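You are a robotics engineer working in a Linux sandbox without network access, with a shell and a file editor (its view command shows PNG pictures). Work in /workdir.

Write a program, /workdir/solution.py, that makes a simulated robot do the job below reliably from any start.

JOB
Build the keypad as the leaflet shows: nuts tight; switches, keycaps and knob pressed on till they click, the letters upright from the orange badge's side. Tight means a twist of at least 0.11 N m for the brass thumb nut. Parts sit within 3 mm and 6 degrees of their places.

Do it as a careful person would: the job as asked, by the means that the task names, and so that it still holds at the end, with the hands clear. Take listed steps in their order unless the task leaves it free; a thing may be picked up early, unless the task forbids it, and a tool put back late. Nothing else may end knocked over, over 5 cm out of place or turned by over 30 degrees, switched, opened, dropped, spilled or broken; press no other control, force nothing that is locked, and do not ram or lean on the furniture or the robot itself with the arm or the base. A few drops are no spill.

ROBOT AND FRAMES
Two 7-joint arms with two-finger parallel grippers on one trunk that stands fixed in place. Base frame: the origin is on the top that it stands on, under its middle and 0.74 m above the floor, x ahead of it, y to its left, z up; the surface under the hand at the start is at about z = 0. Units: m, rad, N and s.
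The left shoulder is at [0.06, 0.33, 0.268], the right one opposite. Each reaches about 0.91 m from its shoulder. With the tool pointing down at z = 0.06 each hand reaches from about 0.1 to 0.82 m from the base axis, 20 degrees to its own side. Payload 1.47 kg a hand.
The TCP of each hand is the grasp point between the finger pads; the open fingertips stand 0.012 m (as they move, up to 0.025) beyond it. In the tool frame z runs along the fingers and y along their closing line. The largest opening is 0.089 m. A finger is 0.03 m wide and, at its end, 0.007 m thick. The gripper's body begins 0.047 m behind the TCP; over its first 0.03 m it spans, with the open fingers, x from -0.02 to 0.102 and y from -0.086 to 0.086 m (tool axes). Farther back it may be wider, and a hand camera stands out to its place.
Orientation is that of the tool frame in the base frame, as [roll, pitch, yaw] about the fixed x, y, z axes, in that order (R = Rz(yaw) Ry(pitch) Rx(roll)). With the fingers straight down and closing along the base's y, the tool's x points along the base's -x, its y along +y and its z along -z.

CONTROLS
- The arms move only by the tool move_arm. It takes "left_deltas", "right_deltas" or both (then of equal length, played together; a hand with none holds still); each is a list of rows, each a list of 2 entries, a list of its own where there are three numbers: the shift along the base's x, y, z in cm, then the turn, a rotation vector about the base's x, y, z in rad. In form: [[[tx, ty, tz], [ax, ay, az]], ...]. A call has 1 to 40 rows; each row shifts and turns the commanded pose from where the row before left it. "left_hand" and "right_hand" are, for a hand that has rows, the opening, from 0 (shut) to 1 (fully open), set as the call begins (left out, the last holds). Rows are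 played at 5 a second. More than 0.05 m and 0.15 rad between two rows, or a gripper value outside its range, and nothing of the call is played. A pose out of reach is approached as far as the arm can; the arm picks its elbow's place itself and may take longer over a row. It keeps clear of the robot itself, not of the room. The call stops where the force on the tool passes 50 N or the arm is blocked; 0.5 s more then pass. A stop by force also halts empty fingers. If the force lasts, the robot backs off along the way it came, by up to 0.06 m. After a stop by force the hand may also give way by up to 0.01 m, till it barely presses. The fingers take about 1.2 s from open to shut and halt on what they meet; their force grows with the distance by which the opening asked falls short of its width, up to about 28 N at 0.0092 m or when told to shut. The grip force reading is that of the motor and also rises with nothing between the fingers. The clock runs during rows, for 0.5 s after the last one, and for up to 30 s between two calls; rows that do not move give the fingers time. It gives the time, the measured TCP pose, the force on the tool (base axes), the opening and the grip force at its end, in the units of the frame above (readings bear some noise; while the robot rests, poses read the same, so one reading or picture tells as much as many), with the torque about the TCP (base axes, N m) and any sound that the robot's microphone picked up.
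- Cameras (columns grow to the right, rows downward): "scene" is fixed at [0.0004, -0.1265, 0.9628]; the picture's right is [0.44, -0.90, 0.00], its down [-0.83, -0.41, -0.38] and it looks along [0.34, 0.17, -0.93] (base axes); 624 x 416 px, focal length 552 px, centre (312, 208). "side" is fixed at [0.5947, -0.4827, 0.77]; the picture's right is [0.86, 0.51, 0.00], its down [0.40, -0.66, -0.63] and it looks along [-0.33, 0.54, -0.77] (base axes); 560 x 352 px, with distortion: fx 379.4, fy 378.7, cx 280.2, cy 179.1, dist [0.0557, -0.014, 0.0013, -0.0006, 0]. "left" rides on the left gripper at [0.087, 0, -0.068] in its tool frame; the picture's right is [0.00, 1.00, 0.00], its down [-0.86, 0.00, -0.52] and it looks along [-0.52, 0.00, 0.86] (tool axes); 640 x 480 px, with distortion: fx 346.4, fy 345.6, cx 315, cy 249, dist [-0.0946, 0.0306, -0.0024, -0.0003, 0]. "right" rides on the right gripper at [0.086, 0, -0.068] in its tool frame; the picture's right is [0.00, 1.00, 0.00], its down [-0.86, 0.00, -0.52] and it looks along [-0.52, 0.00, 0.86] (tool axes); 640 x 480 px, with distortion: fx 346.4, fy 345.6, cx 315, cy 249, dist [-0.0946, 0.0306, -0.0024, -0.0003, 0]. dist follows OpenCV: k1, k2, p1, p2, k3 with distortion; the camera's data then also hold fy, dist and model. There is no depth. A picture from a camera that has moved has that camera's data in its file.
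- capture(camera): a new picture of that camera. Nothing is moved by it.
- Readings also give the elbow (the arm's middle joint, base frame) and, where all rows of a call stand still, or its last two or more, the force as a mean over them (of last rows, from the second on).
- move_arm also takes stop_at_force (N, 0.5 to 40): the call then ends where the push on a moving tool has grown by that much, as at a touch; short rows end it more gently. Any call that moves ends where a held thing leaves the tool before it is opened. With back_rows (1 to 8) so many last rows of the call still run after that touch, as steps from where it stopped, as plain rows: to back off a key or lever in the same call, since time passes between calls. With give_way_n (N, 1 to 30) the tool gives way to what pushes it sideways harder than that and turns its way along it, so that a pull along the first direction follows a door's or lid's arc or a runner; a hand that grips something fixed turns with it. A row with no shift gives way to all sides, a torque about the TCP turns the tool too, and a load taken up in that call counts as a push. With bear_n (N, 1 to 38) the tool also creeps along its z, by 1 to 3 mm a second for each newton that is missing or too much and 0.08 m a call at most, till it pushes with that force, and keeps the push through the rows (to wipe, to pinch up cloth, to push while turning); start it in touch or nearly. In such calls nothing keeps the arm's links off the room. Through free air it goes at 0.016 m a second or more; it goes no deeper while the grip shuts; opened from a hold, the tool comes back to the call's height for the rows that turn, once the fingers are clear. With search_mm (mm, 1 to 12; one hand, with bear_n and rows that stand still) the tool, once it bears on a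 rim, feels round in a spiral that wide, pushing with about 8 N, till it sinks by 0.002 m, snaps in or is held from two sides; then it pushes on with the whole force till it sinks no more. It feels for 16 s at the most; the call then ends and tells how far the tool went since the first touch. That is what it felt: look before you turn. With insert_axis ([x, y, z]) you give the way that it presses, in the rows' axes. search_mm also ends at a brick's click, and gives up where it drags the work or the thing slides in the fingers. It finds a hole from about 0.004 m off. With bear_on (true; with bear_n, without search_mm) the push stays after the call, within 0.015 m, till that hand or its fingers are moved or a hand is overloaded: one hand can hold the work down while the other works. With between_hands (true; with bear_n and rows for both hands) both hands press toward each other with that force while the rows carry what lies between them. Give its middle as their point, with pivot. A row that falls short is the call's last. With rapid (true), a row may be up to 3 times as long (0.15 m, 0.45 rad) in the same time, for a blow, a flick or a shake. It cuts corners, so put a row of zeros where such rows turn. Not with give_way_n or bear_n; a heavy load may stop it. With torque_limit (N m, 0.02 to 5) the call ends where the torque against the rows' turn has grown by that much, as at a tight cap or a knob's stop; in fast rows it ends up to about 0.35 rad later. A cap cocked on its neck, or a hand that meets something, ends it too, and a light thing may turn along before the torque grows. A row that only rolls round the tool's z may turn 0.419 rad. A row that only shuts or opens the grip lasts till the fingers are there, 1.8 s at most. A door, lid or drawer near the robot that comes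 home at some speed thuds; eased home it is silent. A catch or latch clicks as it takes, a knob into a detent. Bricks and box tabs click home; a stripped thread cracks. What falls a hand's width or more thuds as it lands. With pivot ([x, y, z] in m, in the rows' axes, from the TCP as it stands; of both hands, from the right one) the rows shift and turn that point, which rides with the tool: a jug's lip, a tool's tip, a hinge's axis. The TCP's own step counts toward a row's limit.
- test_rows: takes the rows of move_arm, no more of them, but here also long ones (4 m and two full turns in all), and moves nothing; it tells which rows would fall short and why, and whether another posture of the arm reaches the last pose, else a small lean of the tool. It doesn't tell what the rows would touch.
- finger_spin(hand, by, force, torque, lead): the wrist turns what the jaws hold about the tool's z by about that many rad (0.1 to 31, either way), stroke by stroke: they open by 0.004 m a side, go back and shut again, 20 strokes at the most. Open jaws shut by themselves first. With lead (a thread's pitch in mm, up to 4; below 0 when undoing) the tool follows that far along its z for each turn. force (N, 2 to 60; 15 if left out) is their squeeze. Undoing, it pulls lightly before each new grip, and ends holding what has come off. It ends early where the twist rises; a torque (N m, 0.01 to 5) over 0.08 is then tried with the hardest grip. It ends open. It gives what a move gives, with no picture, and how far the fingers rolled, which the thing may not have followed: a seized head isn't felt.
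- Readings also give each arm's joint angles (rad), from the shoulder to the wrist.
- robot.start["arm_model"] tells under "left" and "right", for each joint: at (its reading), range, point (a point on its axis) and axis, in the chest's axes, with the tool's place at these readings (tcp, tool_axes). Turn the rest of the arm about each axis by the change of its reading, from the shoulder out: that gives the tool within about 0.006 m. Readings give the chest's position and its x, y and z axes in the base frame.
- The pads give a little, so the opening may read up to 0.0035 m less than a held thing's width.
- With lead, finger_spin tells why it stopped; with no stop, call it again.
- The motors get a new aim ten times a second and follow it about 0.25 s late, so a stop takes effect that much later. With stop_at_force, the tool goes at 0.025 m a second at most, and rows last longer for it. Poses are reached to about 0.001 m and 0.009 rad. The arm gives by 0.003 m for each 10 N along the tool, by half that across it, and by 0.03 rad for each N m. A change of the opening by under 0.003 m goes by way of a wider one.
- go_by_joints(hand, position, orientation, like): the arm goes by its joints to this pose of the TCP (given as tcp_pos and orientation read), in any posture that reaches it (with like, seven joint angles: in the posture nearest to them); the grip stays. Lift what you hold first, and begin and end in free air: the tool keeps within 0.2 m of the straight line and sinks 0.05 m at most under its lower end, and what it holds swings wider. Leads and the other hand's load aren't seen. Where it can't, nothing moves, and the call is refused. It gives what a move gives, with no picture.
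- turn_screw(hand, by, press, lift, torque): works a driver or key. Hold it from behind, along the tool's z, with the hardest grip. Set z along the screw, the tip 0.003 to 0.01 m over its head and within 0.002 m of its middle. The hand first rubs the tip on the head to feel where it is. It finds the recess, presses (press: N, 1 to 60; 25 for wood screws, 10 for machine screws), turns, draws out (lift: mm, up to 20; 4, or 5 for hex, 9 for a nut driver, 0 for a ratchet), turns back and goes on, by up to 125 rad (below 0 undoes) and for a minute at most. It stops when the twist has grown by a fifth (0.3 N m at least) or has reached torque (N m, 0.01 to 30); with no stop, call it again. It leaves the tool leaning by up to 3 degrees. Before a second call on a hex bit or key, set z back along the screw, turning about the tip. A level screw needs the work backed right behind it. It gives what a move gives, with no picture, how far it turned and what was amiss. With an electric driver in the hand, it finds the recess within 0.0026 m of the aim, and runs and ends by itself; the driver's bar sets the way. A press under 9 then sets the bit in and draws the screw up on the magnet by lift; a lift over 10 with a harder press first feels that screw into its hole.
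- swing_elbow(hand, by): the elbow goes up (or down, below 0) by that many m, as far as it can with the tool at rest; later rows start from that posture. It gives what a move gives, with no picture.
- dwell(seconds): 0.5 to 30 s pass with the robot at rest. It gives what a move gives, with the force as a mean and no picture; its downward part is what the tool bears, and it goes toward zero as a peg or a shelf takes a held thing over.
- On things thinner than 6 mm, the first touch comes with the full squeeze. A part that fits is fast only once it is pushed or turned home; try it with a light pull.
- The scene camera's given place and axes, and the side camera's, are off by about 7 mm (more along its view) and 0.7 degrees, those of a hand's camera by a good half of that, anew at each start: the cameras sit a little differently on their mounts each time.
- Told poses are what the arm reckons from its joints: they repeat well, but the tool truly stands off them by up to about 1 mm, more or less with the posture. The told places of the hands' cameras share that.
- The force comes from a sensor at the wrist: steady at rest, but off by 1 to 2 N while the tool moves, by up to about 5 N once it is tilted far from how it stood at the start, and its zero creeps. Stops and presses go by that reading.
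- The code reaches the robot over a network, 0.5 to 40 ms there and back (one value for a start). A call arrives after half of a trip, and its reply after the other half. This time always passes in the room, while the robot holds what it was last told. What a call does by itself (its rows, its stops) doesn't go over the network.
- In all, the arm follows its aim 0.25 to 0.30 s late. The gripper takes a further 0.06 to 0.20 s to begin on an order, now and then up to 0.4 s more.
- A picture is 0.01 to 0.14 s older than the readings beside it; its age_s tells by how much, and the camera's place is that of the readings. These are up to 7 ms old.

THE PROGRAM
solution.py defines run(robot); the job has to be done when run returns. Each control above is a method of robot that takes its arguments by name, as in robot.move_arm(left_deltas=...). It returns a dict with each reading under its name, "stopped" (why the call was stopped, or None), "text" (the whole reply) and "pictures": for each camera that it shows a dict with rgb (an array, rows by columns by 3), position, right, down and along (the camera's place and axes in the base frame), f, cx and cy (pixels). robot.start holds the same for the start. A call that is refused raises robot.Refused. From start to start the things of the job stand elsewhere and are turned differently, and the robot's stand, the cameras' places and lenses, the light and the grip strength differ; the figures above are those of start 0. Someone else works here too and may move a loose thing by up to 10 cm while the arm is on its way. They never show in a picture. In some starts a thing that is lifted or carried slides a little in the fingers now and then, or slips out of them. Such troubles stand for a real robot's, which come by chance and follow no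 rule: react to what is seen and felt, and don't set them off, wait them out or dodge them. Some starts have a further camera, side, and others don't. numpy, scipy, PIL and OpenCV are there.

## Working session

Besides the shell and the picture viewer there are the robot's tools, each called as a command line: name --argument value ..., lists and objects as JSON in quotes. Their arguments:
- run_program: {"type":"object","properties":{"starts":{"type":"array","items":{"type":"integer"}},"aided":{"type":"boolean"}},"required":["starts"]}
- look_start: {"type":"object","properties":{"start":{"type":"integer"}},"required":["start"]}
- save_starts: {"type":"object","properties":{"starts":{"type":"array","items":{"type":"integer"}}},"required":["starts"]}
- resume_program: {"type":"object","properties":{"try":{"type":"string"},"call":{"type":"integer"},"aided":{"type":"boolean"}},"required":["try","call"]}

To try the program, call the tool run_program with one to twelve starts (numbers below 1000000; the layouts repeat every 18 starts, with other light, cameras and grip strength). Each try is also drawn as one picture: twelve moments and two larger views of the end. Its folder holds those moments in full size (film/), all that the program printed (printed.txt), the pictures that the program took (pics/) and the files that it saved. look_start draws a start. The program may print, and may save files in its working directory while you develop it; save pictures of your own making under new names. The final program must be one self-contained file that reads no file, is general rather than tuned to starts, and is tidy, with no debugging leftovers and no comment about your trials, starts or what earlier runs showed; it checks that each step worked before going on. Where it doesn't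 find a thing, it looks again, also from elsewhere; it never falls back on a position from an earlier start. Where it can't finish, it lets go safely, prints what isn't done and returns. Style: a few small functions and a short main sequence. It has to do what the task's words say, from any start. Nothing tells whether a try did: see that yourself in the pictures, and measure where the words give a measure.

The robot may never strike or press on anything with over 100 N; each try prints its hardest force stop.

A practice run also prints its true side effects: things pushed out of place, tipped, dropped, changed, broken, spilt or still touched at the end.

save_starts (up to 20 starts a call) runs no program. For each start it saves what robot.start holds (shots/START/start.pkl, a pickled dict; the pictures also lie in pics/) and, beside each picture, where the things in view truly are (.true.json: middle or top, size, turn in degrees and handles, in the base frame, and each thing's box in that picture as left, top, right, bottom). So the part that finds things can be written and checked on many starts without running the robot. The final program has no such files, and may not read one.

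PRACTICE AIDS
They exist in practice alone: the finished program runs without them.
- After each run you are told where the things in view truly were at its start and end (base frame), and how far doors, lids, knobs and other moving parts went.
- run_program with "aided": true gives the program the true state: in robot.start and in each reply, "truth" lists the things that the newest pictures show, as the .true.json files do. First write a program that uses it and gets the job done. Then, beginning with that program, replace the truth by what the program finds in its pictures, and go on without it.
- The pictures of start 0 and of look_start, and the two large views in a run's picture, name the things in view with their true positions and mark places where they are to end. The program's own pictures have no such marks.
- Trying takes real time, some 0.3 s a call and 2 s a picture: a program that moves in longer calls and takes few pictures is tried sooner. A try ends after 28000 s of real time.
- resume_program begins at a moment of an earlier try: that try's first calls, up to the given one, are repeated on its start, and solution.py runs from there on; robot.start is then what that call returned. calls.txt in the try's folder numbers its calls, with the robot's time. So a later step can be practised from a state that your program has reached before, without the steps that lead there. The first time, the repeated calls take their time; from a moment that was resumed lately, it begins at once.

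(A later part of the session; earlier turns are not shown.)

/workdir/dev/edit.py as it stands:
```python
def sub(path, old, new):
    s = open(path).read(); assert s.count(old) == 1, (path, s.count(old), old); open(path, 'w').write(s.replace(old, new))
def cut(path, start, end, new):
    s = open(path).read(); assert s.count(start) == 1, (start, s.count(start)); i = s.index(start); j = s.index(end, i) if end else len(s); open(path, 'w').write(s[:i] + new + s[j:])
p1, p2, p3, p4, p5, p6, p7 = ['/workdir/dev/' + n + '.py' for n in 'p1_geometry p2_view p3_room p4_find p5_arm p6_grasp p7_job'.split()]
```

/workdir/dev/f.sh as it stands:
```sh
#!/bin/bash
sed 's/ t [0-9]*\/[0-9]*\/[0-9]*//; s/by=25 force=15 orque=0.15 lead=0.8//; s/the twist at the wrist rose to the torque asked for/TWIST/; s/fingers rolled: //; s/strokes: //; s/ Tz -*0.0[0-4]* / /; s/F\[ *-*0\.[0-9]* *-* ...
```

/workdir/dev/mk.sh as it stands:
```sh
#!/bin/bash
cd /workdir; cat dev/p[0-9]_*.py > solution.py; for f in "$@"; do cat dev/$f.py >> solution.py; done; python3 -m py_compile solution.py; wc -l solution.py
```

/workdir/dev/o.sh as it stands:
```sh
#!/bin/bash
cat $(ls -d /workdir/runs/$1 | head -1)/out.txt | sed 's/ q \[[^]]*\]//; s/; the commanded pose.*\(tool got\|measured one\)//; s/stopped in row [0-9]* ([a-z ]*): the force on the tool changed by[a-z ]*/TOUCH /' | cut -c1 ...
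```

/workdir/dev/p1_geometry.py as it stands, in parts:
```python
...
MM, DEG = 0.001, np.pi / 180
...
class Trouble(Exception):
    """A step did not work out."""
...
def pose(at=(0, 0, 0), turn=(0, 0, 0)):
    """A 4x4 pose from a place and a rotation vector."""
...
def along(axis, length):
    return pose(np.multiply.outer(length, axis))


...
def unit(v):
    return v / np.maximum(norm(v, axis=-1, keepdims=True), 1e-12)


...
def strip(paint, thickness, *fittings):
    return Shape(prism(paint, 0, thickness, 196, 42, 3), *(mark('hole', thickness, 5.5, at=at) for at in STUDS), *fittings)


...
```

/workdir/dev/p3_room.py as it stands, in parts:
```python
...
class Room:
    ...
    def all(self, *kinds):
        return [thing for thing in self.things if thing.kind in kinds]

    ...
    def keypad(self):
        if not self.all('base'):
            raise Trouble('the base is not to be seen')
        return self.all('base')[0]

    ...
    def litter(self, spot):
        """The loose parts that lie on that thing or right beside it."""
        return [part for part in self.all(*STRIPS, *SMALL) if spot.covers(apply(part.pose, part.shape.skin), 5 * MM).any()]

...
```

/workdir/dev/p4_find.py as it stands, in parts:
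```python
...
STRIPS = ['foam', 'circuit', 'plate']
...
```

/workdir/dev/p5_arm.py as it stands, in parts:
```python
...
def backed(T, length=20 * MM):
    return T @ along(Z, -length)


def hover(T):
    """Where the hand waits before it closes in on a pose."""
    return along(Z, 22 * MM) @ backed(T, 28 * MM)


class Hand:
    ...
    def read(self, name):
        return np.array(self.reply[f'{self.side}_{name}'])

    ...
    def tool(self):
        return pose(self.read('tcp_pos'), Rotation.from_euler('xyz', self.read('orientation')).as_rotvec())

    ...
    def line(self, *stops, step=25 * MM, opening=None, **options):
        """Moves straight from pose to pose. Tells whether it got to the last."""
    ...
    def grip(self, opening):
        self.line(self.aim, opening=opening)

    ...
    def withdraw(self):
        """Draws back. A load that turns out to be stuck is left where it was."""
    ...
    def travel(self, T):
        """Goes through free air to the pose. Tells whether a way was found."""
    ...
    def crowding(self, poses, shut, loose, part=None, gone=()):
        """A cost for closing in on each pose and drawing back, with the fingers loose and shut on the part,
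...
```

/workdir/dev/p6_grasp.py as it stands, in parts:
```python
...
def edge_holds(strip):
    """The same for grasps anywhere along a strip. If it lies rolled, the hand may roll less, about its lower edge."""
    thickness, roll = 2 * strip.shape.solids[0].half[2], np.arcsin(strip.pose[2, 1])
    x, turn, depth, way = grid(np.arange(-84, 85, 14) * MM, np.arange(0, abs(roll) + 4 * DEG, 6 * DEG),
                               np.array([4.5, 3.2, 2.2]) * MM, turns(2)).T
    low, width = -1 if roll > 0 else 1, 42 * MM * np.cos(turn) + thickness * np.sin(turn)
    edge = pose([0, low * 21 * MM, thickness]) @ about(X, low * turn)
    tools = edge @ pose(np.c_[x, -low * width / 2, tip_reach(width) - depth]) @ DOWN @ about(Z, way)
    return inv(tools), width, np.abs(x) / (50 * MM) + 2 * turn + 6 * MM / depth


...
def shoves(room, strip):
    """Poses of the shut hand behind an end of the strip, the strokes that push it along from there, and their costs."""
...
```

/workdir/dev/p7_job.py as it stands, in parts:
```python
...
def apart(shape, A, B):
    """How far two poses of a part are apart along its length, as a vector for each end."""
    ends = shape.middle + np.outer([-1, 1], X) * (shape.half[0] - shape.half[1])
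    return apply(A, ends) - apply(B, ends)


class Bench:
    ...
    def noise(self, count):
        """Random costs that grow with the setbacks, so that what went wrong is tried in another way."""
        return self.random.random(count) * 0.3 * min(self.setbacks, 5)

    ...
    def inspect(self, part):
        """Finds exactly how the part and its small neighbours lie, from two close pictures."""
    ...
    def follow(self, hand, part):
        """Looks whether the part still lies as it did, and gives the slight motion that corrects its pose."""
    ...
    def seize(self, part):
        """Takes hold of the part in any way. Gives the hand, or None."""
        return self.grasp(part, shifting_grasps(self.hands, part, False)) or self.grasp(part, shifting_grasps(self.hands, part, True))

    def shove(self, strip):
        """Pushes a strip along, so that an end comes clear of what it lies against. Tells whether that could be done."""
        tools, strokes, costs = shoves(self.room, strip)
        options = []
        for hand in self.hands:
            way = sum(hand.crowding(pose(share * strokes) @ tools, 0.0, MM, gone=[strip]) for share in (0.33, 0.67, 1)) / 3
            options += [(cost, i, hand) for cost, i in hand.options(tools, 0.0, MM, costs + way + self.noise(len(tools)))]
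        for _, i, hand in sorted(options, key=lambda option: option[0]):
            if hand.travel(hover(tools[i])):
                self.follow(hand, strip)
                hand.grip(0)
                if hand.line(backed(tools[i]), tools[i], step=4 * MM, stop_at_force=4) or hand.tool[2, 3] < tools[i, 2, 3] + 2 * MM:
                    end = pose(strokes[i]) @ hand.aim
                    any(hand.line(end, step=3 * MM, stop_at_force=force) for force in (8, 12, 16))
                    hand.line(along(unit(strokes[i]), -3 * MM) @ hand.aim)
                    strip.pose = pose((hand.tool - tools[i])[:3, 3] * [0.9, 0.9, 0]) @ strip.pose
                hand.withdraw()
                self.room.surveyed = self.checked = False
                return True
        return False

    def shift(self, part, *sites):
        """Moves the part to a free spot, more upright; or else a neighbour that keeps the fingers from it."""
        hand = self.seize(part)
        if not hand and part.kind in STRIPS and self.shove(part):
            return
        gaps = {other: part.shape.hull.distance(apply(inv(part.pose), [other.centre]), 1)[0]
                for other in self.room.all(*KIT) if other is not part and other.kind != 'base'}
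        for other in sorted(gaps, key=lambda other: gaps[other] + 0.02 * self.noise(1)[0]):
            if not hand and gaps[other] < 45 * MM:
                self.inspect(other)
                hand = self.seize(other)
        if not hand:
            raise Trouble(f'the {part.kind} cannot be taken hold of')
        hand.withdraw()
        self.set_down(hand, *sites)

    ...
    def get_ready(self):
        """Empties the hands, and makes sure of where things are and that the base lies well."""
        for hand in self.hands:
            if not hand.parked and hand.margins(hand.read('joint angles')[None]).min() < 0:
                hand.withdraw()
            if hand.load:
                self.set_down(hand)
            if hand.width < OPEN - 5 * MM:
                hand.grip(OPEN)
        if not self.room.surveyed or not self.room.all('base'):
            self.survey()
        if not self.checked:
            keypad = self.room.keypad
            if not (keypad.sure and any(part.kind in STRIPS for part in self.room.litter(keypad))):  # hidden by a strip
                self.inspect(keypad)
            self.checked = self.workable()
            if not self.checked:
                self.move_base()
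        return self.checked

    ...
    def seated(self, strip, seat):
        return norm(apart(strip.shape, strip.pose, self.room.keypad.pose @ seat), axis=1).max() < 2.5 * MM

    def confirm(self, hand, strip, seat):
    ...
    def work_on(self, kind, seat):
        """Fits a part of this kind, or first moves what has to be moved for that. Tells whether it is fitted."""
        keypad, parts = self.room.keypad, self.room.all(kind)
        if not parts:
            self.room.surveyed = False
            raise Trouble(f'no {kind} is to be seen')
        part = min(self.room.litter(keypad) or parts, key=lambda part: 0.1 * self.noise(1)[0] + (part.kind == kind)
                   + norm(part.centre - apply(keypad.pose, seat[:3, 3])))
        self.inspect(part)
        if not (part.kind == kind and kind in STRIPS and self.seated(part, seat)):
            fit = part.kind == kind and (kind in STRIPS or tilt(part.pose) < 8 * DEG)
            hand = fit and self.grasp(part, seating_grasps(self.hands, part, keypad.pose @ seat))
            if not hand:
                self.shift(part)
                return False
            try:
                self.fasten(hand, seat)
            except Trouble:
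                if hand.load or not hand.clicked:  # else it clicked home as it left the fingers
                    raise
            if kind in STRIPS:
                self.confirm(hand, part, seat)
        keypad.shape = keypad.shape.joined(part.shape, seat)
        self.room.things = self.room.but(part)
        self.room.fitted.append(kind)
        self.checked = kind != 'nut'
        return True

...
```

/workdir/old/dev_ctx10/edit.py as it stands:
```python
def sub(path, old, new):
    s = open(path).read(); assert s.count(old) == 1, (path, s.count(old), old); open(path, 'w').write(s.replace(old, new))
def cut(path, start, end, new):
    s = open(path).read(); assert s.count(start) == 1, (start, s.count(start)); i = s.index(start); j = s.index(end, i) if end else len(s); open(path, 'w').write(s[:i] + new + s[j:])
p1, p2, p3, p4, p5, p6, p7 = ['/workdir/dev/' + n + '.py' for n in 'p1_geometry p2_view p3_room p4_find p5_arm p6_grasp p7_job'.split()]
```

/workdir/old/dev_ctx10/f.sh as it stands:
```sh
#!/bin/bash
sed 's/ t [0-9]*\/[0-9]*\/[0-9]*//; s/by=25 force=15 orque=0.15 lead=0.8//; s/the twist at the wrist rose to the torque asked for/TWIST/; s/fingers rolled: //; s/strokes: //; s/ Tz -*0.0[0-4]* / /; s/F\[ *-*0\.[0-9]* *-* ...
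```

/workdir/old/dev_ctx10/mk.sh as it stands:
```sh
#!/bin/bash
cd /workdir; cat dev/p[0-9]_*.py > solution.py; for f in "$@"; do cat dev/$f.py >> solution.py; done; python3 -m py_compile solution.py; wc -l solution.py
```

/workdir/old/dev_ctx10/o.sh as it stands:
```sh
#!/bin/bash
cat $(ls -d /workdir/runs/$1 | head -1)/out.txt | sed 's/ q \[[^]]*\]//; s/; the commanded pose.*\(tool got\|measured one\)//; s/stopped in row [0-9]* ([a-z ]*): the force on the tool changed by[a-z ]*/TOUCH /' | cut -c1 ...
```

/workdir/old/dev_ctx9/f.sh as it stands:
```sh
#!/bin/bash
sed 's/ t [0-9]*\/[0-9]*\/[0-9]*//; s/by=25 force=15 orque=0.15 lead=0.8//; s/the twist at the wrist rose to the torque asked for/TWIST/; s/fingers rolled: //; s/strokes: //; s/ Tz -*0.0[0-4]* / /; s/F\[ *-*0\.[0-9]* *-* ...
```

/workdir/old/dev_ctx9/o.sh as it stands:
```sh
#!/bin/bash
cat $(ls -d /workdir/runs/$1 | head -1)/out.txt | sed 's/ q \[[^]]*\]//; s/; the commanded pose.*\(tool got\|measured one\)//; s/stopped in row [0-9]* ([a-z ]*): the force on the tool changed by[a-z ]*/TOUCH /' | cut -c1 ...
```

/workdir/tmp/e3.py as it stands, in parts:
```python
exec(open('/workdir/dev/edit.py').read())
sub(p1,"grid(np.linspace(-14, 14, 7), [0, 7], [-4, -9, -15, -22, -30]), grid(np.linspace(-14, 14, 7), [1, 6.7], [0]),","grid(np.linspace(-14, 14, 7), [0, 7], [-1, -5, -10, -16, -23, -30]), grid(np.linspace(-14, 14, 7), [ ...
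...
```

```bash
cd /workdir; for s in 144 147 153 158; do echo "## $s"; dev/o.sh 038_start$s | dev/f.sh 135 | grep -E 'DROP|inspect (plate|circuit|foam|base)|SHOVE|Trying|FASTEN|STEP|confirm|BIAS' | sed 's/ pic / p/; s/share /s/; s/ col [0-9.]*//' | awk '/base no longer|not get down/{c++} {print} c>=1{n++} n>2{exit}' | tail -17; done
```

```text
## 144
 inspect base p9 s0.81 [314.7 50. 7.9] yaw -89.9 tilt 0.7 ERR [-0.2 0.1 -0.8] dy 0.1 tt 0
 inspect foam p11 s0.82 [412.6 120.2 16.7] yaw -90.0 tilt 2.5 ERR [-0.5 0.2 -0.8] dy 0.0 tt 0
 FASTEN lay_on gap 20.2 -> 3.1 True
 BIAS foam w42 [ 1. -0.9] -0.5 calls 3 True
 FASTEN lay_on gap 20.1 -> 6.4 True
 BIAS foam w42 [-0.7 1.1] -0.5 calls 3 True
 FASTEN lay_on gap 20.9 -> 3.8 True
 BIAS foam w42 [-0.6 1.1] -0.5 calls 1 True
 FASTEN lay_on gap 20.0 -> 6.0 True
 confirm foam p22 s1.00 moved [ 0. 0.3 -0.7] [ 0. 0.4 -0. ] ERR [ 0.1 -0.4 -1.1] dy -0.1 tt 0
== STEP circuit call 106 t 313
 inspect circuit p24 s0.76 [ 234.1 -191. 7. ] yaw 1.4 tilt 0.1 ERR [ 0.1 -0.1 -1.5] dy 0.4 tt 0
 FASTEN lay_on gap 17.9 -> -0.8 True
 BIAS circuit w12 [1.2 0.4] 0.4 calls 3 True
Trying again: the base no longer lies as it did.
 inspect base p32 s0.44 [317.5 49.4 18.6] yaw -89.9 tilt 12.4 ERR [-0.4 -0.7 9.6] dy 0.1 tt 0
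Trying again: the base is not where it was seen.
## 147
 BIAS circuit w42 [1. 0.8] 0.2 calls 3 True
 FASTEN lay_on gap 19.9 -> 1.8 True
 BIAS circuit w42 [-1.2 0.4] -0.5 calls 3 True
 FASTEN lay_on gap 19.7 -> 2.3 True
 BIAS circuit w42 [-0.8 -1. ] -0.5 calls 3 True
 DROP circuit at [-39.8 26.9 66.1] yaw -0.0 tilt 0.2
Trying again: the circuit has slipped out of the fingers.
 inspect circuit p42 s0.89 [ 256.4 -134.9 15.8] yaw 80.4 tilt 24.6 ERR [ 0.5 0.7 -1.5] dy 0.4 tt 25
 FASTEN lay_on gap 17.3 -> -0.1 True
 confirm circuit p47 s0.88 moved [ 0.1 -0. -0.1] [ 0.1 -0.1 0.1] ERR [ 0.4 0.8 -0.4] dy 0.5 tt 0
== STEP plate call 215 t 591
 inspect plate p49 s0.91 [334.8 138.9 16. ] yaw 0.1 tilt 0.3 ERR [-0.2 0.9 -1.5] dy 0.1 tt 0
 FASTEN lay_on gap 18.4 -> -0.3 True
 BIAS plate w42 [1.2 0.4] 0.5 calls 3 True
Trying again: the base no longer lies as it did.
 inspect base p57 s0.19 [ 315.8 -107.1 6.6] yaw -96.4 tilt 4.5 ERR [20.8 -6.5 -2.1] dy -177.4 tt 0
Trying again: the base is not where it was seen.
## 153
 inspect circuit p42 s0.86 [296.2 137.8 13.8] yaw -97.4 tilt 16.8 ERR [ 0.5 0.2 -0.1] dy -0.4 tt 17
 FASTEN lay_on gap 17.8 -> 0.6 True
 confirm circuit p47 s0.93 moved [ 0.2 -0. 0.3] [0.1 0.1 0.2] ERR [ 0.1 -0.5 0.1] dy -0.4 tt 0
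== STEP plate call 214 t 588
 inspect plate p49 s0.86 [335.2 287.8 16. ] yaw 0.1 tilt 0.0 ERR [ 0.2 -0.2 -1.4] dy 0.1 tt 0
 FASTEN lay_on gap 18.0 -> 6.2 False
 BIAS plate w42 [ 1.3 -0.1] 0.4 calls 3 False
 FASTEN lay_on gap 18.5 -> -0.3 True
 BIAS plate w42 [ 1.3 -0. ] -0.3 calls 3 True
 FASTEN lay_on gap 17.5 -> -0.3 True
 BIAS plate w42 [-0.7 -1.1] -0.1 calls 3 True
 DROP plate at [23.3 35.3 66.6] yaw 0.1 tilt 0.2
Trying again: the plate has slipped out of the fingers.
 inspect plate p67 s0.91 [379.9 105.2 18.4] yaw -95.3 tilt 14.2 ERR [ 0.5 -0. -0.1] dy -0.3 tt 14
Trying again: the fingers do not get down to the plate.
 inspect plate p70 s0.85 [379.8 105. 18.5] yaw -95.2 tilt 14.3 ERR [ 0.4 -0.2 -0. ] dy -0.2 tt 14
Trying again: the fingers do not get down to the plate.
## 158
 FASTEN lay_on gap 20.4 -> 4.7 True
 BIAS circuit w42 [-1. 0.8] 0.6 calls 3 True
 FASTEN lay_on gap 23.0 -> 5.5 True
 BIAS circuit w42 [0.7 1.1] 0.4 calls 1 True
 FASTEN lay_on gap 23.4 -> 5.9 True
 BIAS circuit w42 [-1.1 -0.6] -0.5 calls 3 True
 FASTEN lay_on gap 23.8 -> 6.4 True
 confirm circuit p51 s0.82 moved [ 0. -0.3 1. ] [ 0.5 -0.2 -0.2] ERR [0.8 0.3 0.1] dy 0.2 tt 0
== STEP plate call 223 t 587
 inspect plate p53 s0.91 [284.7 238.2 16.4] yaw -0.1 tilt 0.2 ERR [-0.3 0.2 -1.1] dy -0.1 tt 0
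 FASTEN lay_on gap 17.9 -> -0.0 True
 BIAS plate w42 [-1.2 -0.5] -0.5 calls 3 True
 FASTEN lay_on gap 18.5 -> 0.1 True
 BIAS plate w42 [ 0.7 -1.1] -0.5 calls 3 True
Trying again: the base no longer lies as it did.
 inspect base p63 s0.24 [ 242.5 -125.3 7.9] yaw 98.3 tilt 17.8 ERR [-24.5 5.1 -1.5] dy -170.7 tt 0
Trying again: the base is not where it was seen.
```

```bash
cd /workdir; dev/o.sh 038_start155 | dev/f.sh 135 | grep -E 'DROP plate|inspect (plate|base)|SHOVE|Trying|FASTEN|GRASP plate|force=(8|12|16)|w 3[0-9]\.' | sed 's/ pic / p/; s/share /s/; s/ col [0-9.]*//; s/stopped.*//' | sed -n '/DROP plate/,$p' | head -50; echo; dev/o.sh 038_start148 | dev/f.sh 135 | grep -E 'inspect (circuit|base)|Trying|FASTEN|confirm' | sed 's/ pic / p/; s/share /s/; s/ col [0-9.]*//' | sed -n '8,22p'
```

```text
 DROP plate at [ -0.5 -29.6 66.6] yaw -0.2 tilt 0.0
Trying again: the plate has slipped out of the fingers.
 inspect plate p86 s0.88 [ 321.4 -102.9 18.4] yaw 88.7 tilt 32.9 ERR [-0.2 1.1 -1.5] dy -0.3 tt 33
 SHOVE plate [ -0.8 -27.8 10.8] yaw -0.2 tilt 33.0
 #325 mo r [ 334.3 -214.4 32.5] y88 l0 force=8 w 0.0 TOUCH 
 #326 mo r [ 333.8 -138.9 32.8] y89 l-0 force=12 w 0.0 
 inspect plate p97 s0.97 [331.8 -25.9 14.2] yaw 90.5 tilt 18.7 ERR [-0.4 0.1 -0.4] dy -0.5 tt 19
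 GRASP plate left hold [ 0. 0. 25.8] w 42
 inspect plate p101 s0.99 [319.2 61.3 7.6] yaw 150.3 tilt 0.2 ERR [-0.8 0.3 -0.9] dy 0.3 tt 0
 GRASP plate left hold [-0. -0. 23.5] w 42
 DROP plate at [ -0.3 -36.8 66.3] yaw -8.5 tilt 0.2
Trying again: the plate has slipped out of the fingers.
 inspect plate p113 s0.93 [ 337.6 -105.1 16.5] yaw 84.8 tilt 23.9 ERR [-0.4 0.8 -0.2] dy -0.2 tt 25
 GRASP plate right hold [-56. -0.3 22.6] w 42
 inspect plate p117 s0.92 [320.4 59.1 7. ] yaw 150.1 tilt 0.2 ERR [-0.6 0.2 -1.5] dy 0.1 tt 0
 GRASP plate right hold [12. 0. 23.5] w 42
 FASTEN lay_on gap 18.2 -> 15.6 False
 FASTEN lay_on gap 18.2 -> 15.5 False
 FASTEN lay_on gap 18.7 -> 18.9 False
Trying again: the plate does not go into its place.
 inspect base p127 s0.77 [291.4 -88.9 8.3] yaw 90.4 tilt 0.1 ERR [ 0.3 1.1 -0.4] dy -0.6 tt 0
 inspect plate p129 s0.92 [320.3 60.8 7.9] yaw -60.1 tilt 0.1 ERR [ 0.3 0.8 -0.5] dy -0.1 tt 0
 GRASP plate right hold [12. 0. 23.5] w 42
Trying again: the plate has slipped out of the fingers.
 inspect base p142 s0.76 [290.9 -89.3 7.7] yaw 90.5 tilt 0.2 ERR [-0. 0.7 -1. ] dy -0.5 tt 0
 inspect plate p144 s0.96 [352.8 -90. 14. ] yaw 93.6 tilt 17.8 ERR [-0. -0. -0.6] dy -0.4 tt 18
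 GRASP plate left hold [28. 0.8 18.1] w 41
 #518 mo l [ 355.4 -118.9 39.7] y-87 l-0 _hand=0.332 F[-1.1 1.7 8.4] Tz -0.05 w 31.9 
Trying again: the fingers did not get hold of the plate.
 inspect base p148 s0.73 [291.1 -89.6 8. ] yaw 90.5 tilt 0.1 ERR [ 0.1 0.4 -0.7] dy -0.5 tt 0
 inspect plate p150 s0.97 [350. -90.6 13.8] yaw 92.7 tilt 17.0 ERR [-0.7 0.4 -0.8] dy -0.3 tt 17
 GRASP plate right hold [-84. -0.8 18.1] w 41
 #536 mo r [ 354.8 -173.8 39.2] y-267 l-0 _hand=0.332 F[-1.9 -0.9 11.1] w 32.4 
Trying again: the fingers did not get hold of the plate.
 inspect base p154 s0.81 [291.5 -89. 8.1] yaw 90.5 tilt 0.2 ERR [ 0.5 1.1 -0.6] dy -0.5 tt 0
 inspect plate p156 s0.98 [346.2 -90. 13. ] yaw 91.6 tilt 15.2 ERR [ 0.5 -0. -0.6] dy -0.4 tt 15
 SHOVE plate [ -1.5 -54.7 4.9] yaw 1.1 tilt 15.3
 #552 mo r [ 355.2 -209.2 32.4] y-88 l0 force=8 w 0.0 TOUCH 
 #553 mo r [ 355.5 -205.8 32.5] y-88 l-0 force=12 w 0.0 TOUCH 
 #554 mo r [ 352.4 -125.5 32.4] y-88 l-0 force=16 F[-0.3 -3.9 3. ] w 0.0 
 inspect plate p167 s0.99 [341.2 -12.7 7.4] yaw 92.2 tilt 0.1 ERR [ 0.2 0.3 -1.1] dy 0.2 tt 0
 GRASP plate left hold [56. 0. 23.5] w 42

 confirm foam p30 s1.00 moved [-0.6 -0.3 0.3] [0.4 1.4 0.4] ERR [ 0.5 0.1 -1.5] dy 0.1 tt 0
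 inspect circuit p32 s0.89 [ 413.4 -149.7 17.1] yaw -89.9 tilt 0.0 ERR [ 0.4 0.3 -0.4] dy 0.1 tt 0
 FASTEN lay_on gap 20.6 -> 3.8 True
 FASTEN lay_on gap 20.9 -> 3.8 True
 FASTEN lay_on gap 20.7 -> 4.3 True
 FASTEN lay_on gap 21.0 -> 3.9 True
 confirm circuit p43 s0.89 moved [ 0.1 -0.5 1.8] [0.6 1.4 0.3] ERR [-0.5 1. 0.3] dy -0.4 tt 0
Trying again: the circuit does not seem to sit in its place.
 inspect circuit p45 s0.79 [314.6 2.6 22.7] yaw -90.4 tilt 0.2 ERR [-0.3 0.6 -0.8] dy -0.4 tt 0
 inspect circuit p49 s0.76 [250. -8.2 10.8] yaw -90.0 tilt 0.0 ERR [ 0. -0.2 -0.7] dy 0.0 tt 0
Trying again: the base no longer lies as it did.
 inspect base p55 s0.50-0.25 [314.9 2.9 8.1] yaw -90.2 tilt 0.0 ERR [-0.1 -0.1 -0.6] dy -0.2 tt 0
 inspect circuit p57 s0.88 [239.8 1.1 10.5] yaw 90.3 tilt 0.2 ERR [-0.2 0.2 -1. ] dy 0.3 tt 0
 FASTEN lay_on gap 21.6 -> 0.7 True
 confirm circuit p62 s0.87 moved [0.2 0.1 0.3] [ 0.1 -0.2 0. ] ERR [-0.1 1.1 -0.3] dy -0.1 tt 0
```

```bash
cd /workdir; cat > tmp/e.py <<'EOF'
exec(open('/workdir/dev/edit.py').read())
sub(p6, 'np.array([4.5, 3.2, 2.2]) * MM', 'np.array([4.5, 3.2]) * MM')
sub(p7, '''            if not (keypad.sure and any(part.kind in STRIPS for part in self.room.litter(keypad))):  # hidden by a strip
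                self.inspect(keypad)
''', '''            if keypad.sure and any(part.kind in STRIPS for part in self.room.litter(keypad)):
                return True  # it does not show well till that strip is gone
            self.inspect(keypad)
''')
sub(p7, "        self.checked = kind != 'nut'\n", "        self.checked &= kind != 'nut'\n")
sub(p7, '''        return norm(apart(strip.shape, strip.pose, self.room.keypad.pose @ seat), axis=1).max() < 2.5 * MM
''', '''        """Whether the strip lies down on the studs; the base may have crept a little since it was seen."""
        return (np.abs(apart(strip.shape, strip.pose, self.room.keypad.pose @ seat)) < np.array([6, 6, 2.5]) * MM).all()
''')
cut(p7, '    def shove(self, strip):', '        gaps = {other', '''    def shove(self, strip):
        """Pushes a strip along, so that an end comes clear of what it lies against. Tells whether that could be done."""
        tools, strokes, costs = shoves(self.room, strip)
        options = []
        for hand in self.hands:
            way = sum(hand.crowding(pose(share * strokes) @ tools, 0.0, MM, gone=[strip]) for share in (0.33, 0.67, 1)) / 3
            options += [(cost, i, hand) for cost, i in hand.options(tools, 0.0, MM, costs + way + self.noise(len(tools)))]
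        for _, i, hand in sorted(options, key=lambda option: option[0]):
            if hand.travel(hover(tools[i])):
                self.follow(hand, strip)
                hand.grip(0)
                hand.line(backed(tools[i]), tools[i], step=4 * MM, stop_at_force=4)
                if hand.tool[2, 3] < tools[i, 2, 3] + 2 * MM:
                    start, end = hand.aim, pose(strokes[i]) @ hand.aim
                    any(hand.line(end, step=3 * MM, stop_at_force=force) for force in (8, 12, 16))
                    hand.line(along(unit(strokes[i]), -3 * MM) @ hand.aim)
                    strip.pose = pose(0.9 * (hand.aim - start)[:3, 3]) @ strip.pose
                hand.withdraw()
                self.room.surveyed = False
                return True
        return False

    def shift(self, part, *sites):
        """Moves the part to a free spot, more upright; or else a neighbour that keeps the fingers from it."""
        stubborn = part.kind in STRIPS and self.setbacks % 5 == 4
        hand = not stubborn and self.seize(part)
        if not hand and part.kind in STRIPS and self.shove(part):
            raise Trouble(f'the {part.kind} had to be pushed clear')
''')
EOF
python3 tmp/e.py; sed -i 's/^LIMIT = .*/LIMIT = 4000/' dev/spy.py; dev/mk.sh spy
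```

```text
1673 solution.py
```

run_program --starts '[162,163,165,167,169,170,171,172,177,178]' --aided false

```text
start 162: the program ran to its end; ended at 1228 s after 550 calls; force stops 0; side effects: none; picture: runs/039_start162/film.png
truly, at the start (base frame, m): keypad base middle [0.315, 0.05, 0.022], turned -90.0 degrees; foam strip middle [0.413, 0.12, 0.019], turned -90.0 degrees; keypad circuit board middle [0.234, -0.191, 0.018], turned 1.0 degrees; switch plate middle [0.335, 0.288, 0.02], turned 0.0 degrees; brass thumb nut middle [0.419, -0.02, 0.014], turned -96.0 degrees; brass thumb nut middle [0.263, 0.384, 0.006], turned 135.0 degrees; key switch middle [0.234, 0.054, 0.016], turned 123.0 degrees; key switch middle [0.269, 0.065, 0.016], turned 92.0 degrees; key switch middle [0.261, -0.139, 0.016], turned -160.0 degrees; key switch middle [0.397, -0.17, 0.016], turned 176.0 degrees; key switch middle [0.348, -0.081, 0.016], turned -16.0 degrees; red keycap middle [0.128, 0.092, 0.006], turned 30.0 degrees; green keycap middle [0.49, -0.207, 0.006], turned 161.0 degrees; yellow keycap middle [0.168, 0.017, 0.006], turned -139.0 degrees; blue keycap middle [0.237, -0.011, 0.014], turned -90.0 degrees; white keycap middle [0.21, -0.142, 0.014], turned 117.0 degrees
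truly, at the end (base frame, m): keypad base middle [0.315, 0.049, 0.022], turned -91.0 degrees; foam strip middle [0.315, 0.05, 0.021], turned -91.0 degrees; keypad circuit board middle [0.314, 0.05, 0.033], turned -91.0 degrees; switch plate middle [0.315, 0.049, 0.027], turned -91.0 degrees; brass thumb nut middle [0.323, 0.136, 0.035], turned -78.0 degrees; brass thumb nut middle [0.32, -0.038, 0.035], turned 155.0 degrees; key switch middle [0.316, 0.086, 0.033], turned -2.0 degrees; key switch middle [0.316, 0.107, 0.033], turned 88.0 degrees; key switch middle [0.314, 0.044, 0.033], turned -1.0 degrees; key switch middle [0.314, 0.023, 0.033], turned 179.0 degrees; key switch middle [0.315, 0.065, 0.033], turned 89.0 degrees; red keycap middle [0.316, 0.107, 0.043], turned -91.0 degrees; green keycap middle [0.316, 0.086, 0.043], turned -91.0 degrees; yellow keycap middle [0.315, 0.065, 0.043], turned -91.0 degrees; blue keycap middle [0.314, 0.044, 0.043], turned -92.0 degrees; white keycap middle [0.314, 0.023, 0.043], turned -92.0 degrees

start 163: the program ran to its end; ended at 1206 s after 588 calls; force stops 0; side effects: none; picture: runs/039_start163/film.png
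truly, at the start (base frame, m): keypad base middle [0.271, -0.022, 0.022], turned -159.0 degrees; foam strip middle [0.413, 0.12, 0.019], turned -90.0 degrees; keypad circuit board middle [0.413, -0.1, 0.027], turned -90.0 degrees; switch plate middle [0.335, 0.288, 0.02], turned 0.0 degrees; brass thumb nut middle [0.147, 0.194, 0.006], turned 110.0 degrees; brass thumb nut middle [0.235, 0.215, 0.014], turned 73.0 degrees; key switch middle [0.18, 0.274, 0.007], turned 159.0 degrees; key switch middle [0.135, 0.081, 0.008], turned -162.0 degrees; key switch middle [0.151, 0.352, 0.008], turned 106.0 degrees; key switch middle [0.255, -0.3, 0.008], turned 19.0 degrees; key switch middle [0.324, -0.159, 0.016], turned 18.0 degrees; red keycap middle [0.193, -0.157, 0.011], turned 125.0 degrees; green keycap middle [0.259, 0.077, 0.014], turned -16.0 degrees; yellow keycap middle [0.132, -0.19, 0.006], turned -134.0 degrees; blue keycap middle [0.256, -0.212, 0.014], turned -123.0 degrees; white keycap middle [0.294, -0.294, 0.006], turned 95.0 degrees
truly, at the end (base frame, m): keypad base middle [0.329, 0.0, 0.022], turned -90.0 degrees; foam strip middle [0.329, 0.0, 0.021], turned -90.0 degrees; keypad circuit board middle [0.329, 0.0, 0.033], turned -90.0 degrees; switch plate middle [0.329, 0.0, 0.027], turned -90.0 degrees; brass thumb nut middle [0.336, -0.087, 0.035], turned 134.0 degrees; brass thumb nut middle [0.337, 0.087, 0.035], turned 85.0 degrees; key switch middle [0.329, 0.016, 0.033], turned 0.0 degrees; key switch middle [0.329, 0.058, 0.033], turned -90.0 degrees; key switch middle [0.329, -0.026, 0.033], turned 89.0 degrees; key switch middle [0.329, -0.005, 0.033], turned -90.0 degrees; key switch middle [0.329, 0.037, 0.033], turned 0.0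 degrees; red keycap middle [0.329, 0.058, 0.043], turned -90.0 degrees; green keycap middle [0.329, 0.037, 0.043], turned -90.0 degrees; yellow keycap middle [0.329, 0.016, 0.043], turned -90.0 degrees; blue keycap middle [0.329, -0.005, 0.043], turned -90.0 degrees; white keycap middle [0.329, -0.026, 0.043], turned -90.0 degrees

start 165: the program ran to its end; ended at 1092 s after 522 calls; force stops 0; side effects: none; picture: runs/039_start165/film.png
truly, at the start (base frame, m): keypad base middle [0.295, -0.101, 0.022], turned 81.0 degrees; foam strip middle [0.413, -0.03, 0.019], turned -90.0 degrees; keypad circuit board middle [0.413, -0.25, 0.027], turned -90.0 degrees; switch plate middle [0.335, 0.138, 0.02], turned 0.0 degrees; brass thumb nut middle [0.118, -0.03, 0.006], turned 66.0 degrees; brass thumb nut middle [0.078, -0.022, 0.006], turned 117.0 degrees; key switch middle [0.139, 0.013, 0.008], turned -91.0 degrees; key switch middle [0.271, 0.074, 0.016], turned 33.0 degrees; key switch middle [0.474, 0.195, 0.008], turned -41.0 degrees; key switch middle [0.217, -0.306, 0.016], turned -161.0 degrees; key switch middle [0.21, 0.051, 0.016], turned -117.0 degrees; red keycap middle [0.368, -0.107, 0.014], turned -165.0 degrees; green keycap middle [0.208, -0.261, 0.014], turned 119.0 degrees; yellow keycap middle [0.215, -0.116, 0.014], turned 142.0 degrees; blue keycap middle [0.213, -0.183, 0.014], turned -7.0 degrees; white keycap middle [0.143, -0.201, 0.006], turned -12.0 degrees
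truly, at the end (base frame, m): keypad base middle [0.294, -0.101, 0.022], turned 81.0 degrees; foam strip middle [0.294, -0.102, 0.021], turned 81.0 degrees; keypad circuit board middle [0.294, -0.102, 0.033], turned 81.0 degrees; switch plate middle [0.294, -0.102, 0.027], turned 81.0 degrees; brass thumb nut middle [0.274, -0.186, 0.035], turned 50.0 degrees; brass thumb nut middle [0.3, -0.014, 0.035], turned 151.0 degrees; key switch middle [0.294, -0.097, 0.033], turned 81.0 degrees; key switch middle [0.291, -0.117, 0.033], turned 171.0 degrees; key switch middle [0.298, -0.076, 0.033], turned 172.0 degrees; key switch middle [0.285, -0.159, 0.033], turned -99.0 degrees; key switch middle [0.288, -0.138, 0.033], turned -99.0 degrees; red keycap middle [0.285, -0.159, 0.043], turned 82.0 degrees; green keycap middle [0.288, -0.138, 0.043], turned 81.0 degrees; yellow keycap middle [0.291, -0.117, 0.043], turned 81.0 degrees; blue keycap middle [0.294, -0.097, 0.043], turned 81.0 degrees; white keycap middle [0.298, -0.076, 0.043], turned 81.0 degrees

start 167: the program ran to its end; ended at 1358 s after 653 calls; force stops 0; side effects: none; picture: runs/039_start167/film.png
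truly, at the start (base frame, m): keypad base middle [0.1, -0.155, 0.018], turned 113.0 degrees; foam strip middle [0.363, -0.03, 0.019], turned -90.0 degrees; keypad circuit board middle [0.291, -0.338, 0.018], turned 3.0 degrees; switch plate middle [0.285, 0.138, 0.02], turned 0.0 degrees; brass thumb nut middle [0.088, -0.024, 0.006], turned 95.0 degrees; brass thumb nut middle [0.262, -0.015, 0.014], turned -74.0 degrees; key switch middle [0.142, 0.052, 0.012], turned 137.0 degrees; key switch middle [0.282, 0.19, 0.008], turned 69.0 degrees; key switch middle [0.302, -0.194, 0.016], turned -106.0 degrees; key switch middle [0.102, 0.058, 0.008], turned 39.0 degrees; key switch middle [0.266, -0.052, 0.016], turned -59.0 degrees; red keycap middle [0.149, -0.451, 0.006], turned 23.0 degrees; green keycap middle [0.243, -0.09, 0.014], turned 43.0 degrees; yellow keycap middle [0.281, -0.371, 0.014], turned -19.0 degrees; blue keycap middle [0.221, 0.001, 0.014], turned 159.0 degrees; white keycap middle [0.269, -0.141, 0.014], turned -149.0 degrees
truly, at the end (base frame, m): keypad base middle [0.3, -0.008, 0.022], turned 90.0 degrees; foam strip middle [0.3, -0.008, 0.021], turned 89.0 degrees; keypad circuit board middle [0.3, -0.008, 0.033], turned 89.0 degrees; switch plate middle [0.3, -0.008, 0.027], turned 89.0 degrees; brass thumb nut middle [0.293, 0.079, 0.035], turned 120.0 degrees; brass thumb nut middle [0.292, -0.095, 0.035], turned -48.0 degrees; key switch middle [0.3, -0.024, 0.033], turned 89.0 degrees; key switch middle [0.3, -0.003, 0.033], turned -1.0 degrees; key switch middle [0.3, -0.045, 0.033], turned 179.0 degrees; key switch middle [0.3, 0.018, 0.033], turned 90.0 degrees; key switch middle [0.299, -0.066, 0.033], turned -1.0 degrees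; red keycap middle [0.299, -0.066, 0.043], turned 89.0 degrees; green keycap middle [0.3, -0.045, 0.043], turned 89.0 degrees; yellow keycap middle [0.3, -0.024, 0.043], turned 89.0 degrees; blue keycap middle [0.3, -0.003, 0.043], turned 89.0 degrees; white keycap middle [0.3, 0.018, 0.043], turned 89.0 degrees

start 169: the program ran to its end; ended at 1263 s after 594 calls; force stops 0; side effects: none; picture: runs/039_start169/film.png
truly, at the start (base frame, m): keypad base middle [0.33, -0.057, 0.022], turned -104.0 degrees; foam strip middle [0.413, 0.02, 0.019], turned -90.0 degrees; keypad circuit board middle [0.413, -0.2, 0.027], turned -90.0 degrees; switch plate middle [0.335, 0.188, 0.02], turned 0.0 degrees; brass thumb nut middle [0.137, -0.076, 0.006], turned 63.0 degrees; brass thumb nut middle [0.154, 0.138, 0.006], turned -125.0 degrees; key switch middle [0.167, -0.003, 0.008], turned -83.0 degrees; key switch middle [0.312, 0.083, 0.016], turned 24.0 degrees; key switch middle [0.179, 0.164, 0.007], turned -82.0 degrees; key switch middle [0.32, 0.306, 0.008], turned 84.0 degrees; key switch middle [0.127, -0.03, 0.008], turned 35.0 degrees; red keycap middle [0.269, -0.314, 0.014], turned -164.0 degrees; green keycap middle [0.237, -0.136, 0.014], turned 16.0 degrees; yellow keycap middle [0.202, -0.232, 0.014], turned -10.0 degrees; blue keycap middle [0.319, -0.351, 0.006], turned -102.0 degrees; white keycap middle [0.34, -0.254, 0.014], turned 130.0 degrees
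truly, at the end (base frame, m): keypad base middle [0.33, -0.056, 0.022], turned -104.0 degrees; foam strip middle [0.33, -0.057, 0.021], turned -104.0 degrees; keypad circuit board middle [0.33, -0.057, 0.033], turned -104.0 degrees; switch plate middle [0.33, -0.057, 0.027], turned -104.0 degrees; brass thumb nut middle [0.316, -0.143, 0.035], turned 74.0 degrees; brass thumb nut middle [0.358, 0.026, 0.035], turned -94.0 degrees; key switch middle [0.339, -0.021, 0.033], turned -104.0 degrees; key switch middle [0.344, 0.0, 0.033], turned 76.0 degrees; key switch middle [0.329, -0.061, 0.033], turned -103.0 degrees; key switch middle [0.324, -0.082, 0.033], turned 76.0 degrees; key switch middle [0.334, -0.041, 0.033], turned -104.0 degrees; red keycap middle [0.344, 0.0, 0.043], turned -104.0 degrees; green keycap middle [0.339, -0.021, 0.043], turned -104.0 degrees; yellow keycap middle [0.334, -0.041, 0.043], turned -104.0 degrees; blue keycap middle [0.329, -0.061, 0.043], turned -104.0 degrees; white keycap middle [0.324, -0.082, 0.043], turned -103.0 degrees

start 170: the program ran to its end; ended at 1569 s after 768 calls; force stops 0; side effects: none; picture: runs/039_start170/film.png
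truly, at the start (base frame, m): keypad base middle [0.265, 0.0, 0.022], turned -90.0 degrees; foam strip middle [0.363, 0.07, 0.019], turned -90.0 degrees; keypad circuit board middle [0.363, -0.15, 0.027], turned -90.0 degrees; switch plate middle [0.285, 0.238, 0.02], turned 0.0 degrees; brass thumb nut middle [0.319, -0.018, 0.014], turned -88.0 degrees; brass thumb nut middle [0.183, -0.069, 0.014], turned 7.0 degrees; key switch middle [0.139, -0.038, 0.009], turned 49.0 degrees; key switch middle [0.051, -0.161, 0.008], turned -47.0 degrees; key switch middle [0.106, 0.001, 0.008], turned -48.0 degrees; key switch middle [0.19, -0.134, 0.016], turned 132.0 degrees; key switch middle [0.135, 0.164, 0.007], turned 92.0 degrees; red keycap middle [0.202, 0.075, 0.014], turned 16.0 degrees; green keycap middle [0.161, -0.244, 0.014], turned -163.0 degrees; yellow keycap middle [0.074, -0.2, 0.006], turned 134.0 degrees; blue keycap middle [0.305, -0.141, 0.014], turned 30.0 degrees; white keycap middle [0.109, 0.052, 0.006], turned 126.0 degrees
truly, at the end (base frame, m): keypad base middle [0.43, -0.309, 0.014], turned 30.0 degrees; foam strip middle [0.429, -0.309, 0.013], turned 30.0 degrees; keypad circuit board middle [0.429, -0.309, 0.025], turned 30.0 degrees; switch plate middle [0.43, -0.309, 0.019], turned 30.0 degrees; brass thumb nut middle [0.502, -0.26, 0.027], turned -60.0 degrees; brass thumb nut middle [0.351, -0.346, 0.027], turned 33.0 degrees; key switch middle [0.416, -0.317, 0.025], turned -60.0 degrees; key switch middle [0.398, -0.328, 0.025], turned 29.0 degrees; key switch middle [0.434, -0.307, 0.025], turned 30.0 degrees; key switch middle [0.38, -0.338, 0.025], turned 120.0 degrees; key switch middle [0.452, -0.296, 0.025], turned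 30.0 degrees; red keycap middle [0.38, -0.338, 0.035], turned 30.0 degrees; green keycap middle [0.398, -0.328, 0.035], turned 30.0 degrees; yellow keycap middle [0.416, -0.317, 0.035], turned 29.0 degrees; blue keycap middle [0.434, -0.307, 0.035], turned 30.0 degrees; white keycap middle [0.452, -0.296, 0.035], turned 30.0 degrees

start 171: the program ran to its end; ended at 1288 s after 616 calls; force stops 0; side effects: none; picture: runs/039_start171/film.png
truly, at the start (base frame, m): keypad base middle [0.341, 0.135, 0.022], turned -97.0 degrees; foam strip middle [0.413, 0.12, 0.019], turned -90.0 degrees; keypad circuit board middle [0.413, -0.1, 0.027], turned -90.0 degrees; switch plate middle [0.335, 0.288, 0.02], turned 0.0 degrees; brass thumb nut middle [0.201, 0.094, 0.014], turned 172.0 degrees; brass thumb nut middle [0.234, -0.061, 0.014], turned -126.0 degrees; key switch middle [0.281, 0.355, 0.007], turned -36.0 degrees; key switch middle [0.278, 0.224, 0.016], turned -133.0 degrees; key switch middle [0.331, -0.205, 0.016], turned 107.0 degrees; key switch middle [0.088, 0.096, 0.008], turned 79.0 degrees; key switch middle [0.248, -0.186, 0.016], turned -88.0 degrees; red keycap middle [0.21, -0.104, 0.014], turned 54.0 degrees; green keycap middle [0.157, 0.245, 0.006], turned -11.0 degrees; yellow keycap middle [0.499, -0.217, 0.006], turned -80.0 degrees; blue keycap middle [0.346, -0.113, 0.014], turned 170.0 degrees; white keycap middle [0.312, -0.258, 0.006], turned 67.0 degrees
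truly, at the end (base frame, m): keypad base middle [0.338, 0.134, 0.022], turned -97.0 degrees; foam strip middle [0.338, 0.135, 0.021], turned -97.0 degrees; keypad circuit board middle [0.338, 0.134, 0.033], turned -97.0 degrees; switch plate middle [0.338, 0.134, 0.027], turned -97.0 degrees; brass thumb nut middle [0.356, 0.22, 0.035], turned -169.0 degrees; brass thumb nut middle [0.334, 0.047, 0.035], turned -116.0 degrees; key switch middle [0.343, 0.171, 0.033], turned -8.0 degrees; key switch middle [0.345, 0.192, 0.033], turned 173.0 degrees; key switch middle [0.335, 0.109, 0.033], turned 83.0 degrees; key switch middle [0.34, 0.15, 0.033], turned -97.0 degrees; key switch middle [0.337, 0.129, 0.033], turned -7.0 degrees; red keycap middle [0.345, 0.192, 0.043], turned -98.0 degrees; green keycap middle [0.343, 0.171, 0.043], turned -97.0 degrees; yellow keycap middle [0.34, 0.15, 0.043], turned -98.0 degrees; blue keycap middle [0.337, 0.129, 0.043], turned -97.0 degrees; white keycap middle [0.335, 0.109, 0.043], turned -98.0 degrees

start 172: the program ran to its end; ended at 1279 s after 588 calls; force stops 0; side effects: none; picture: runs/039_start172/film.png
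truly, at the start (base frame, m): keypad base middle [0.271, -0.024, 0.021], turned 12.0 degrees; foam strip middle [0.413, -0.03, 0.019], turned -90.0 degrees; keypad circuit board middle [0.234, -0.373, 0.018], turned -145.0 degrees; switch plate middle [0.335, 0.138, 0.02], turned 0.0 degrees; brass thumb nut middle [0.176, 0.161, 0.006], turned -74.0 degrees; brass thumb nut middle [0.067, 0.081, 0.006], turned -78.0 degrees; key switch middle [0.36, 0.191, 0.009], turned 63.0 degrees; key switch middle [0.213, -0.218, 0.016], turned 174.0 degrees; key switch middle [0.409, 0.275, 0.008], turned 40.0 degrees; key switch middle [0.178, 0.086, 0.007], turned 172.0 degrees; key switch middle [0.09, -0.021, 0.008], turned -172.0 degrees; red keycap middle [0.217, -0.437, 0.006], turned 111.0 degrees; green keycap middle [0.463, -0.437, 0.006], turned 38.0 degrees; yellow keycap middle [0.336, -0.151, 0.014], turned -120.0 degrees; blue keycap middle [0.365, -0.277, 0.014], turned -175.0 degrees; white keycap middle [0.14, -0.01, 0.006], turned -158.0 degrees
truly, at the end (base frame, m): keypad base middle [0.3, -0.009, 0.022], turned 59.0 degrees; foam strip middle [0.3, -0.009, 0.021], turned 59.0 degrees; keypad circuit board middle [0.3, -0.01, 0.033], turned 59.0 degrees; switch plate middle [0.3, -0.009, 0.027], turned 59.0 degrees; brass thumb nut middle [0.339, 0.069, 0.035], turned -72.0 degrees; brass thumb nut middle [0.249, -0.08, 0.035], turned -72.0 degrees; key switch middle [0.303, -0.005, 0.033], turned 149.0 degrees; key switch middle [0.271, -0.059, 0.033], turned -120.0 degrees; key switch middle [0.314, 0.013, 0.033], turned 149.0 degrees; key switch middle [0.281, -0.041, 0.033], turned 59.0 degrees; key switch middle [0.292, -0.023, 0.033],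 turned -31.0 degrees; red keycap middle [0.271, -0.059, 0.043], turned 59.0 degrees; green keycap middle [0.281, -0.041, 0.043], turned 59.0 degrees; yellow keycap middle [0.292, -0.023, 0.043], turned 59.0 degrees; blue keycap middle [0.303, -0.005, 0.043], turned 59.0 degrees; white keycap middle [0.314, 0.013, 0.043], turned 59.0 degrees

start 177: the program ran to its end; ended at 1330 s after 661 calls; force stops 0; side effects: none; picture: runs/039_start177/film.png
truly, at the start (base frame, m): keypad base middle [0.315, 0.0, 0.022], turned -90.0 degrees; foam strip middle [0.413, 0.07, 0.019], turned -90.0 degrees; keypad circuit board middle [0.333, -0.19, 0.023], turned -1.0 degrees; switch plate middle [0.335, 0.238, 0.02], turned 0.0 degrees; brass thumb nut middle [0.157, -0.143, 0.006], turned 116.0 degrees; brass thumb nut middle [0.109, 0.154, 0.006], turned 111.0 degrees; key switch middle [0.366, -0.084, 0.016], turned 135.0 degrees; key switch middle [0.248, -0.128, 0.016], turned 49.0 degrees; key switch middle [0.284, -0.124, 0.016], turned -157.0 degrees; key switch middle [0.438, -0.051, 0.016], turned 59.0 degrees; key switch middle [0.393, -0.257, 0.016], turned 21.0 degrees; red keycap middle [0.124, 0.063, 0.006], turned -40.0 degrees; green keycap middle [0.194, 0.079, 0.012], turned -149.0 degrees; yellow keycap middle [0.242, 0.029, 0.014], turned -54.0 degrees; blue keycap middle [0.186, -0.083, 0.006], turned 168.0 degrees; white keycap middle [0.321, -0.285, 0.012], turned -34.0 degrees
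truly, at the end (base frame, m): keypad base middle [0.323, -0.015, 0.022], turned -86.0 degrees; foam strip middle [0.323, -0.015, 0.021], turned -86.0 degrees; keypad circuit board middle [0.323, -0.015, 0.033], turned -85.0 degrees; switch plate middle [0.323, -0.015, 0.027], turned -85.0 degrees; brass thumb nut middle [0.337, -0.101, 0.035], turned 116.0 degrees; brass thumb nut middle [0.323, 0.072, 0.035], turned 147.0 degrees; key switch middle [0.25, -0.05, 0.016], turned 90.0 degrees; key switch middle [0.248, -0.128, 0.016], turned 49.0 degrees; key switch middle [0.284, -0.124, 0.016], turned -157.0 degrees; key switch middle [0.438, -0.051, 0.016], turned 59.0 degrees; key switch middle [0.393, -0.257, 0.016], turned 21.0 degrees; red keycap middle [0.124, 0.063, 0.006], turned -40.0 degrees; green keycap middle [0.173, 0.071, 0.006], turned 17.0 degrees; yellow keycap middle [0.242, 0.029, 0.014], turned -54.0 degrees; blue keycap middle [0.186, -0.083, 0.006], turned 168.0 degrees; white keycap middle [0.321, -0.286, 0.011], turned -34.0 degrees

start 178: the program ran to its end; ended at 1327 s after 662 calls; force stops 0; side effects: none; picture: runs/039_start178/film.png
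truly, at the start (base frame, m): keypad base middle [0.315, -0.05, 0.022], turned -90.0 degrees; foam strip middle [0.413, 0.02, 0.019], turned -90.0 degrees; keypad circuit board middle [0.413, -0.2, 0.027], turned -90.0 degrees; switch plate middle [0.335, 0.188, 0.02], turned 0.0 degrees; brass thumb nut middle [0.115, -0.012, 0.006], turned 108.0 degrees; brass thumb nut middle [0.22, 0.283, 0.006], turned -96.0 degrees; key switch middle [0.258, -0.009, 0.016], turned 19.0 degrees; key switch middle [0.122, -0.155, 0.008], turned -94.0 degrees; key switch middle [0.352, -0.297, 0.016], turned 163.0 degrees; key switch middle [0.368, -0.043, 0.016], turned 30.0 degrees; key switch middle [0.178, -0.326, 0.007], turned -48.0 degrees; red keycap middle [0.14, -0.236, 0.006], turned 66.0 degrees; green keycap middle [0.201, -0.183, 0.014], turned -54.0 degrees; yellow keycap middle [0.431, -0.366, 0.006], turned 72.0 degrees; blue keycap middle [0.187, -0.085, 0.006], turned 44.0 degrees; white keycap middle [0.241, -0.224, 0.014], turned -141.0 degrees
truly, at the end (base frame, m): keypad base middle [0.323, -0.059, 0.022], turned -86.0 degrees; foam strip middle [0.323, -0.059, 0.021], turned -86.0 degrees; keypad circuit board middle [0.323, -0.059, 0.033], turned -86.0 degrees; switch plate middle [0.323, -0.059, 0.027], turned -86.0 degrees; brass thumb nut middle [0.325, 0.028, 0.035], turned 159.0 degrees; brass thumb nut middle [0.336, -0.146, 0.035], turned -87.0 degrees; key switch middle [0.258, -0.008, 0.016], turned 19.0 degrees; key switch middle [0.122, -0.155, 0.008], turned -94.0 degrees; key switch middle [0.352, -0.296, 0.016], turned 163.0 degrees; key switch middle [0.368, -0.042, 0.016], turned 30.0 degrees; key switch middle [0.178, -0.326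, 0.007], turned -48.0 degrees; red keycap middle [0.14, -0.236, 0.006], turned 66.0 degrees; green keycap middle [0.201, -0.182, 0.014], turned -54.0 degrees; yellow keycap middle [0.431, -0.366, 0.006], turned 72.0 degrees; blue keycap middle [0.187, -0.085, 0.006], turned 44.0 degrees; white keycap middle [0.241, -0.223, 0.014], turned -141.0 degrees
```

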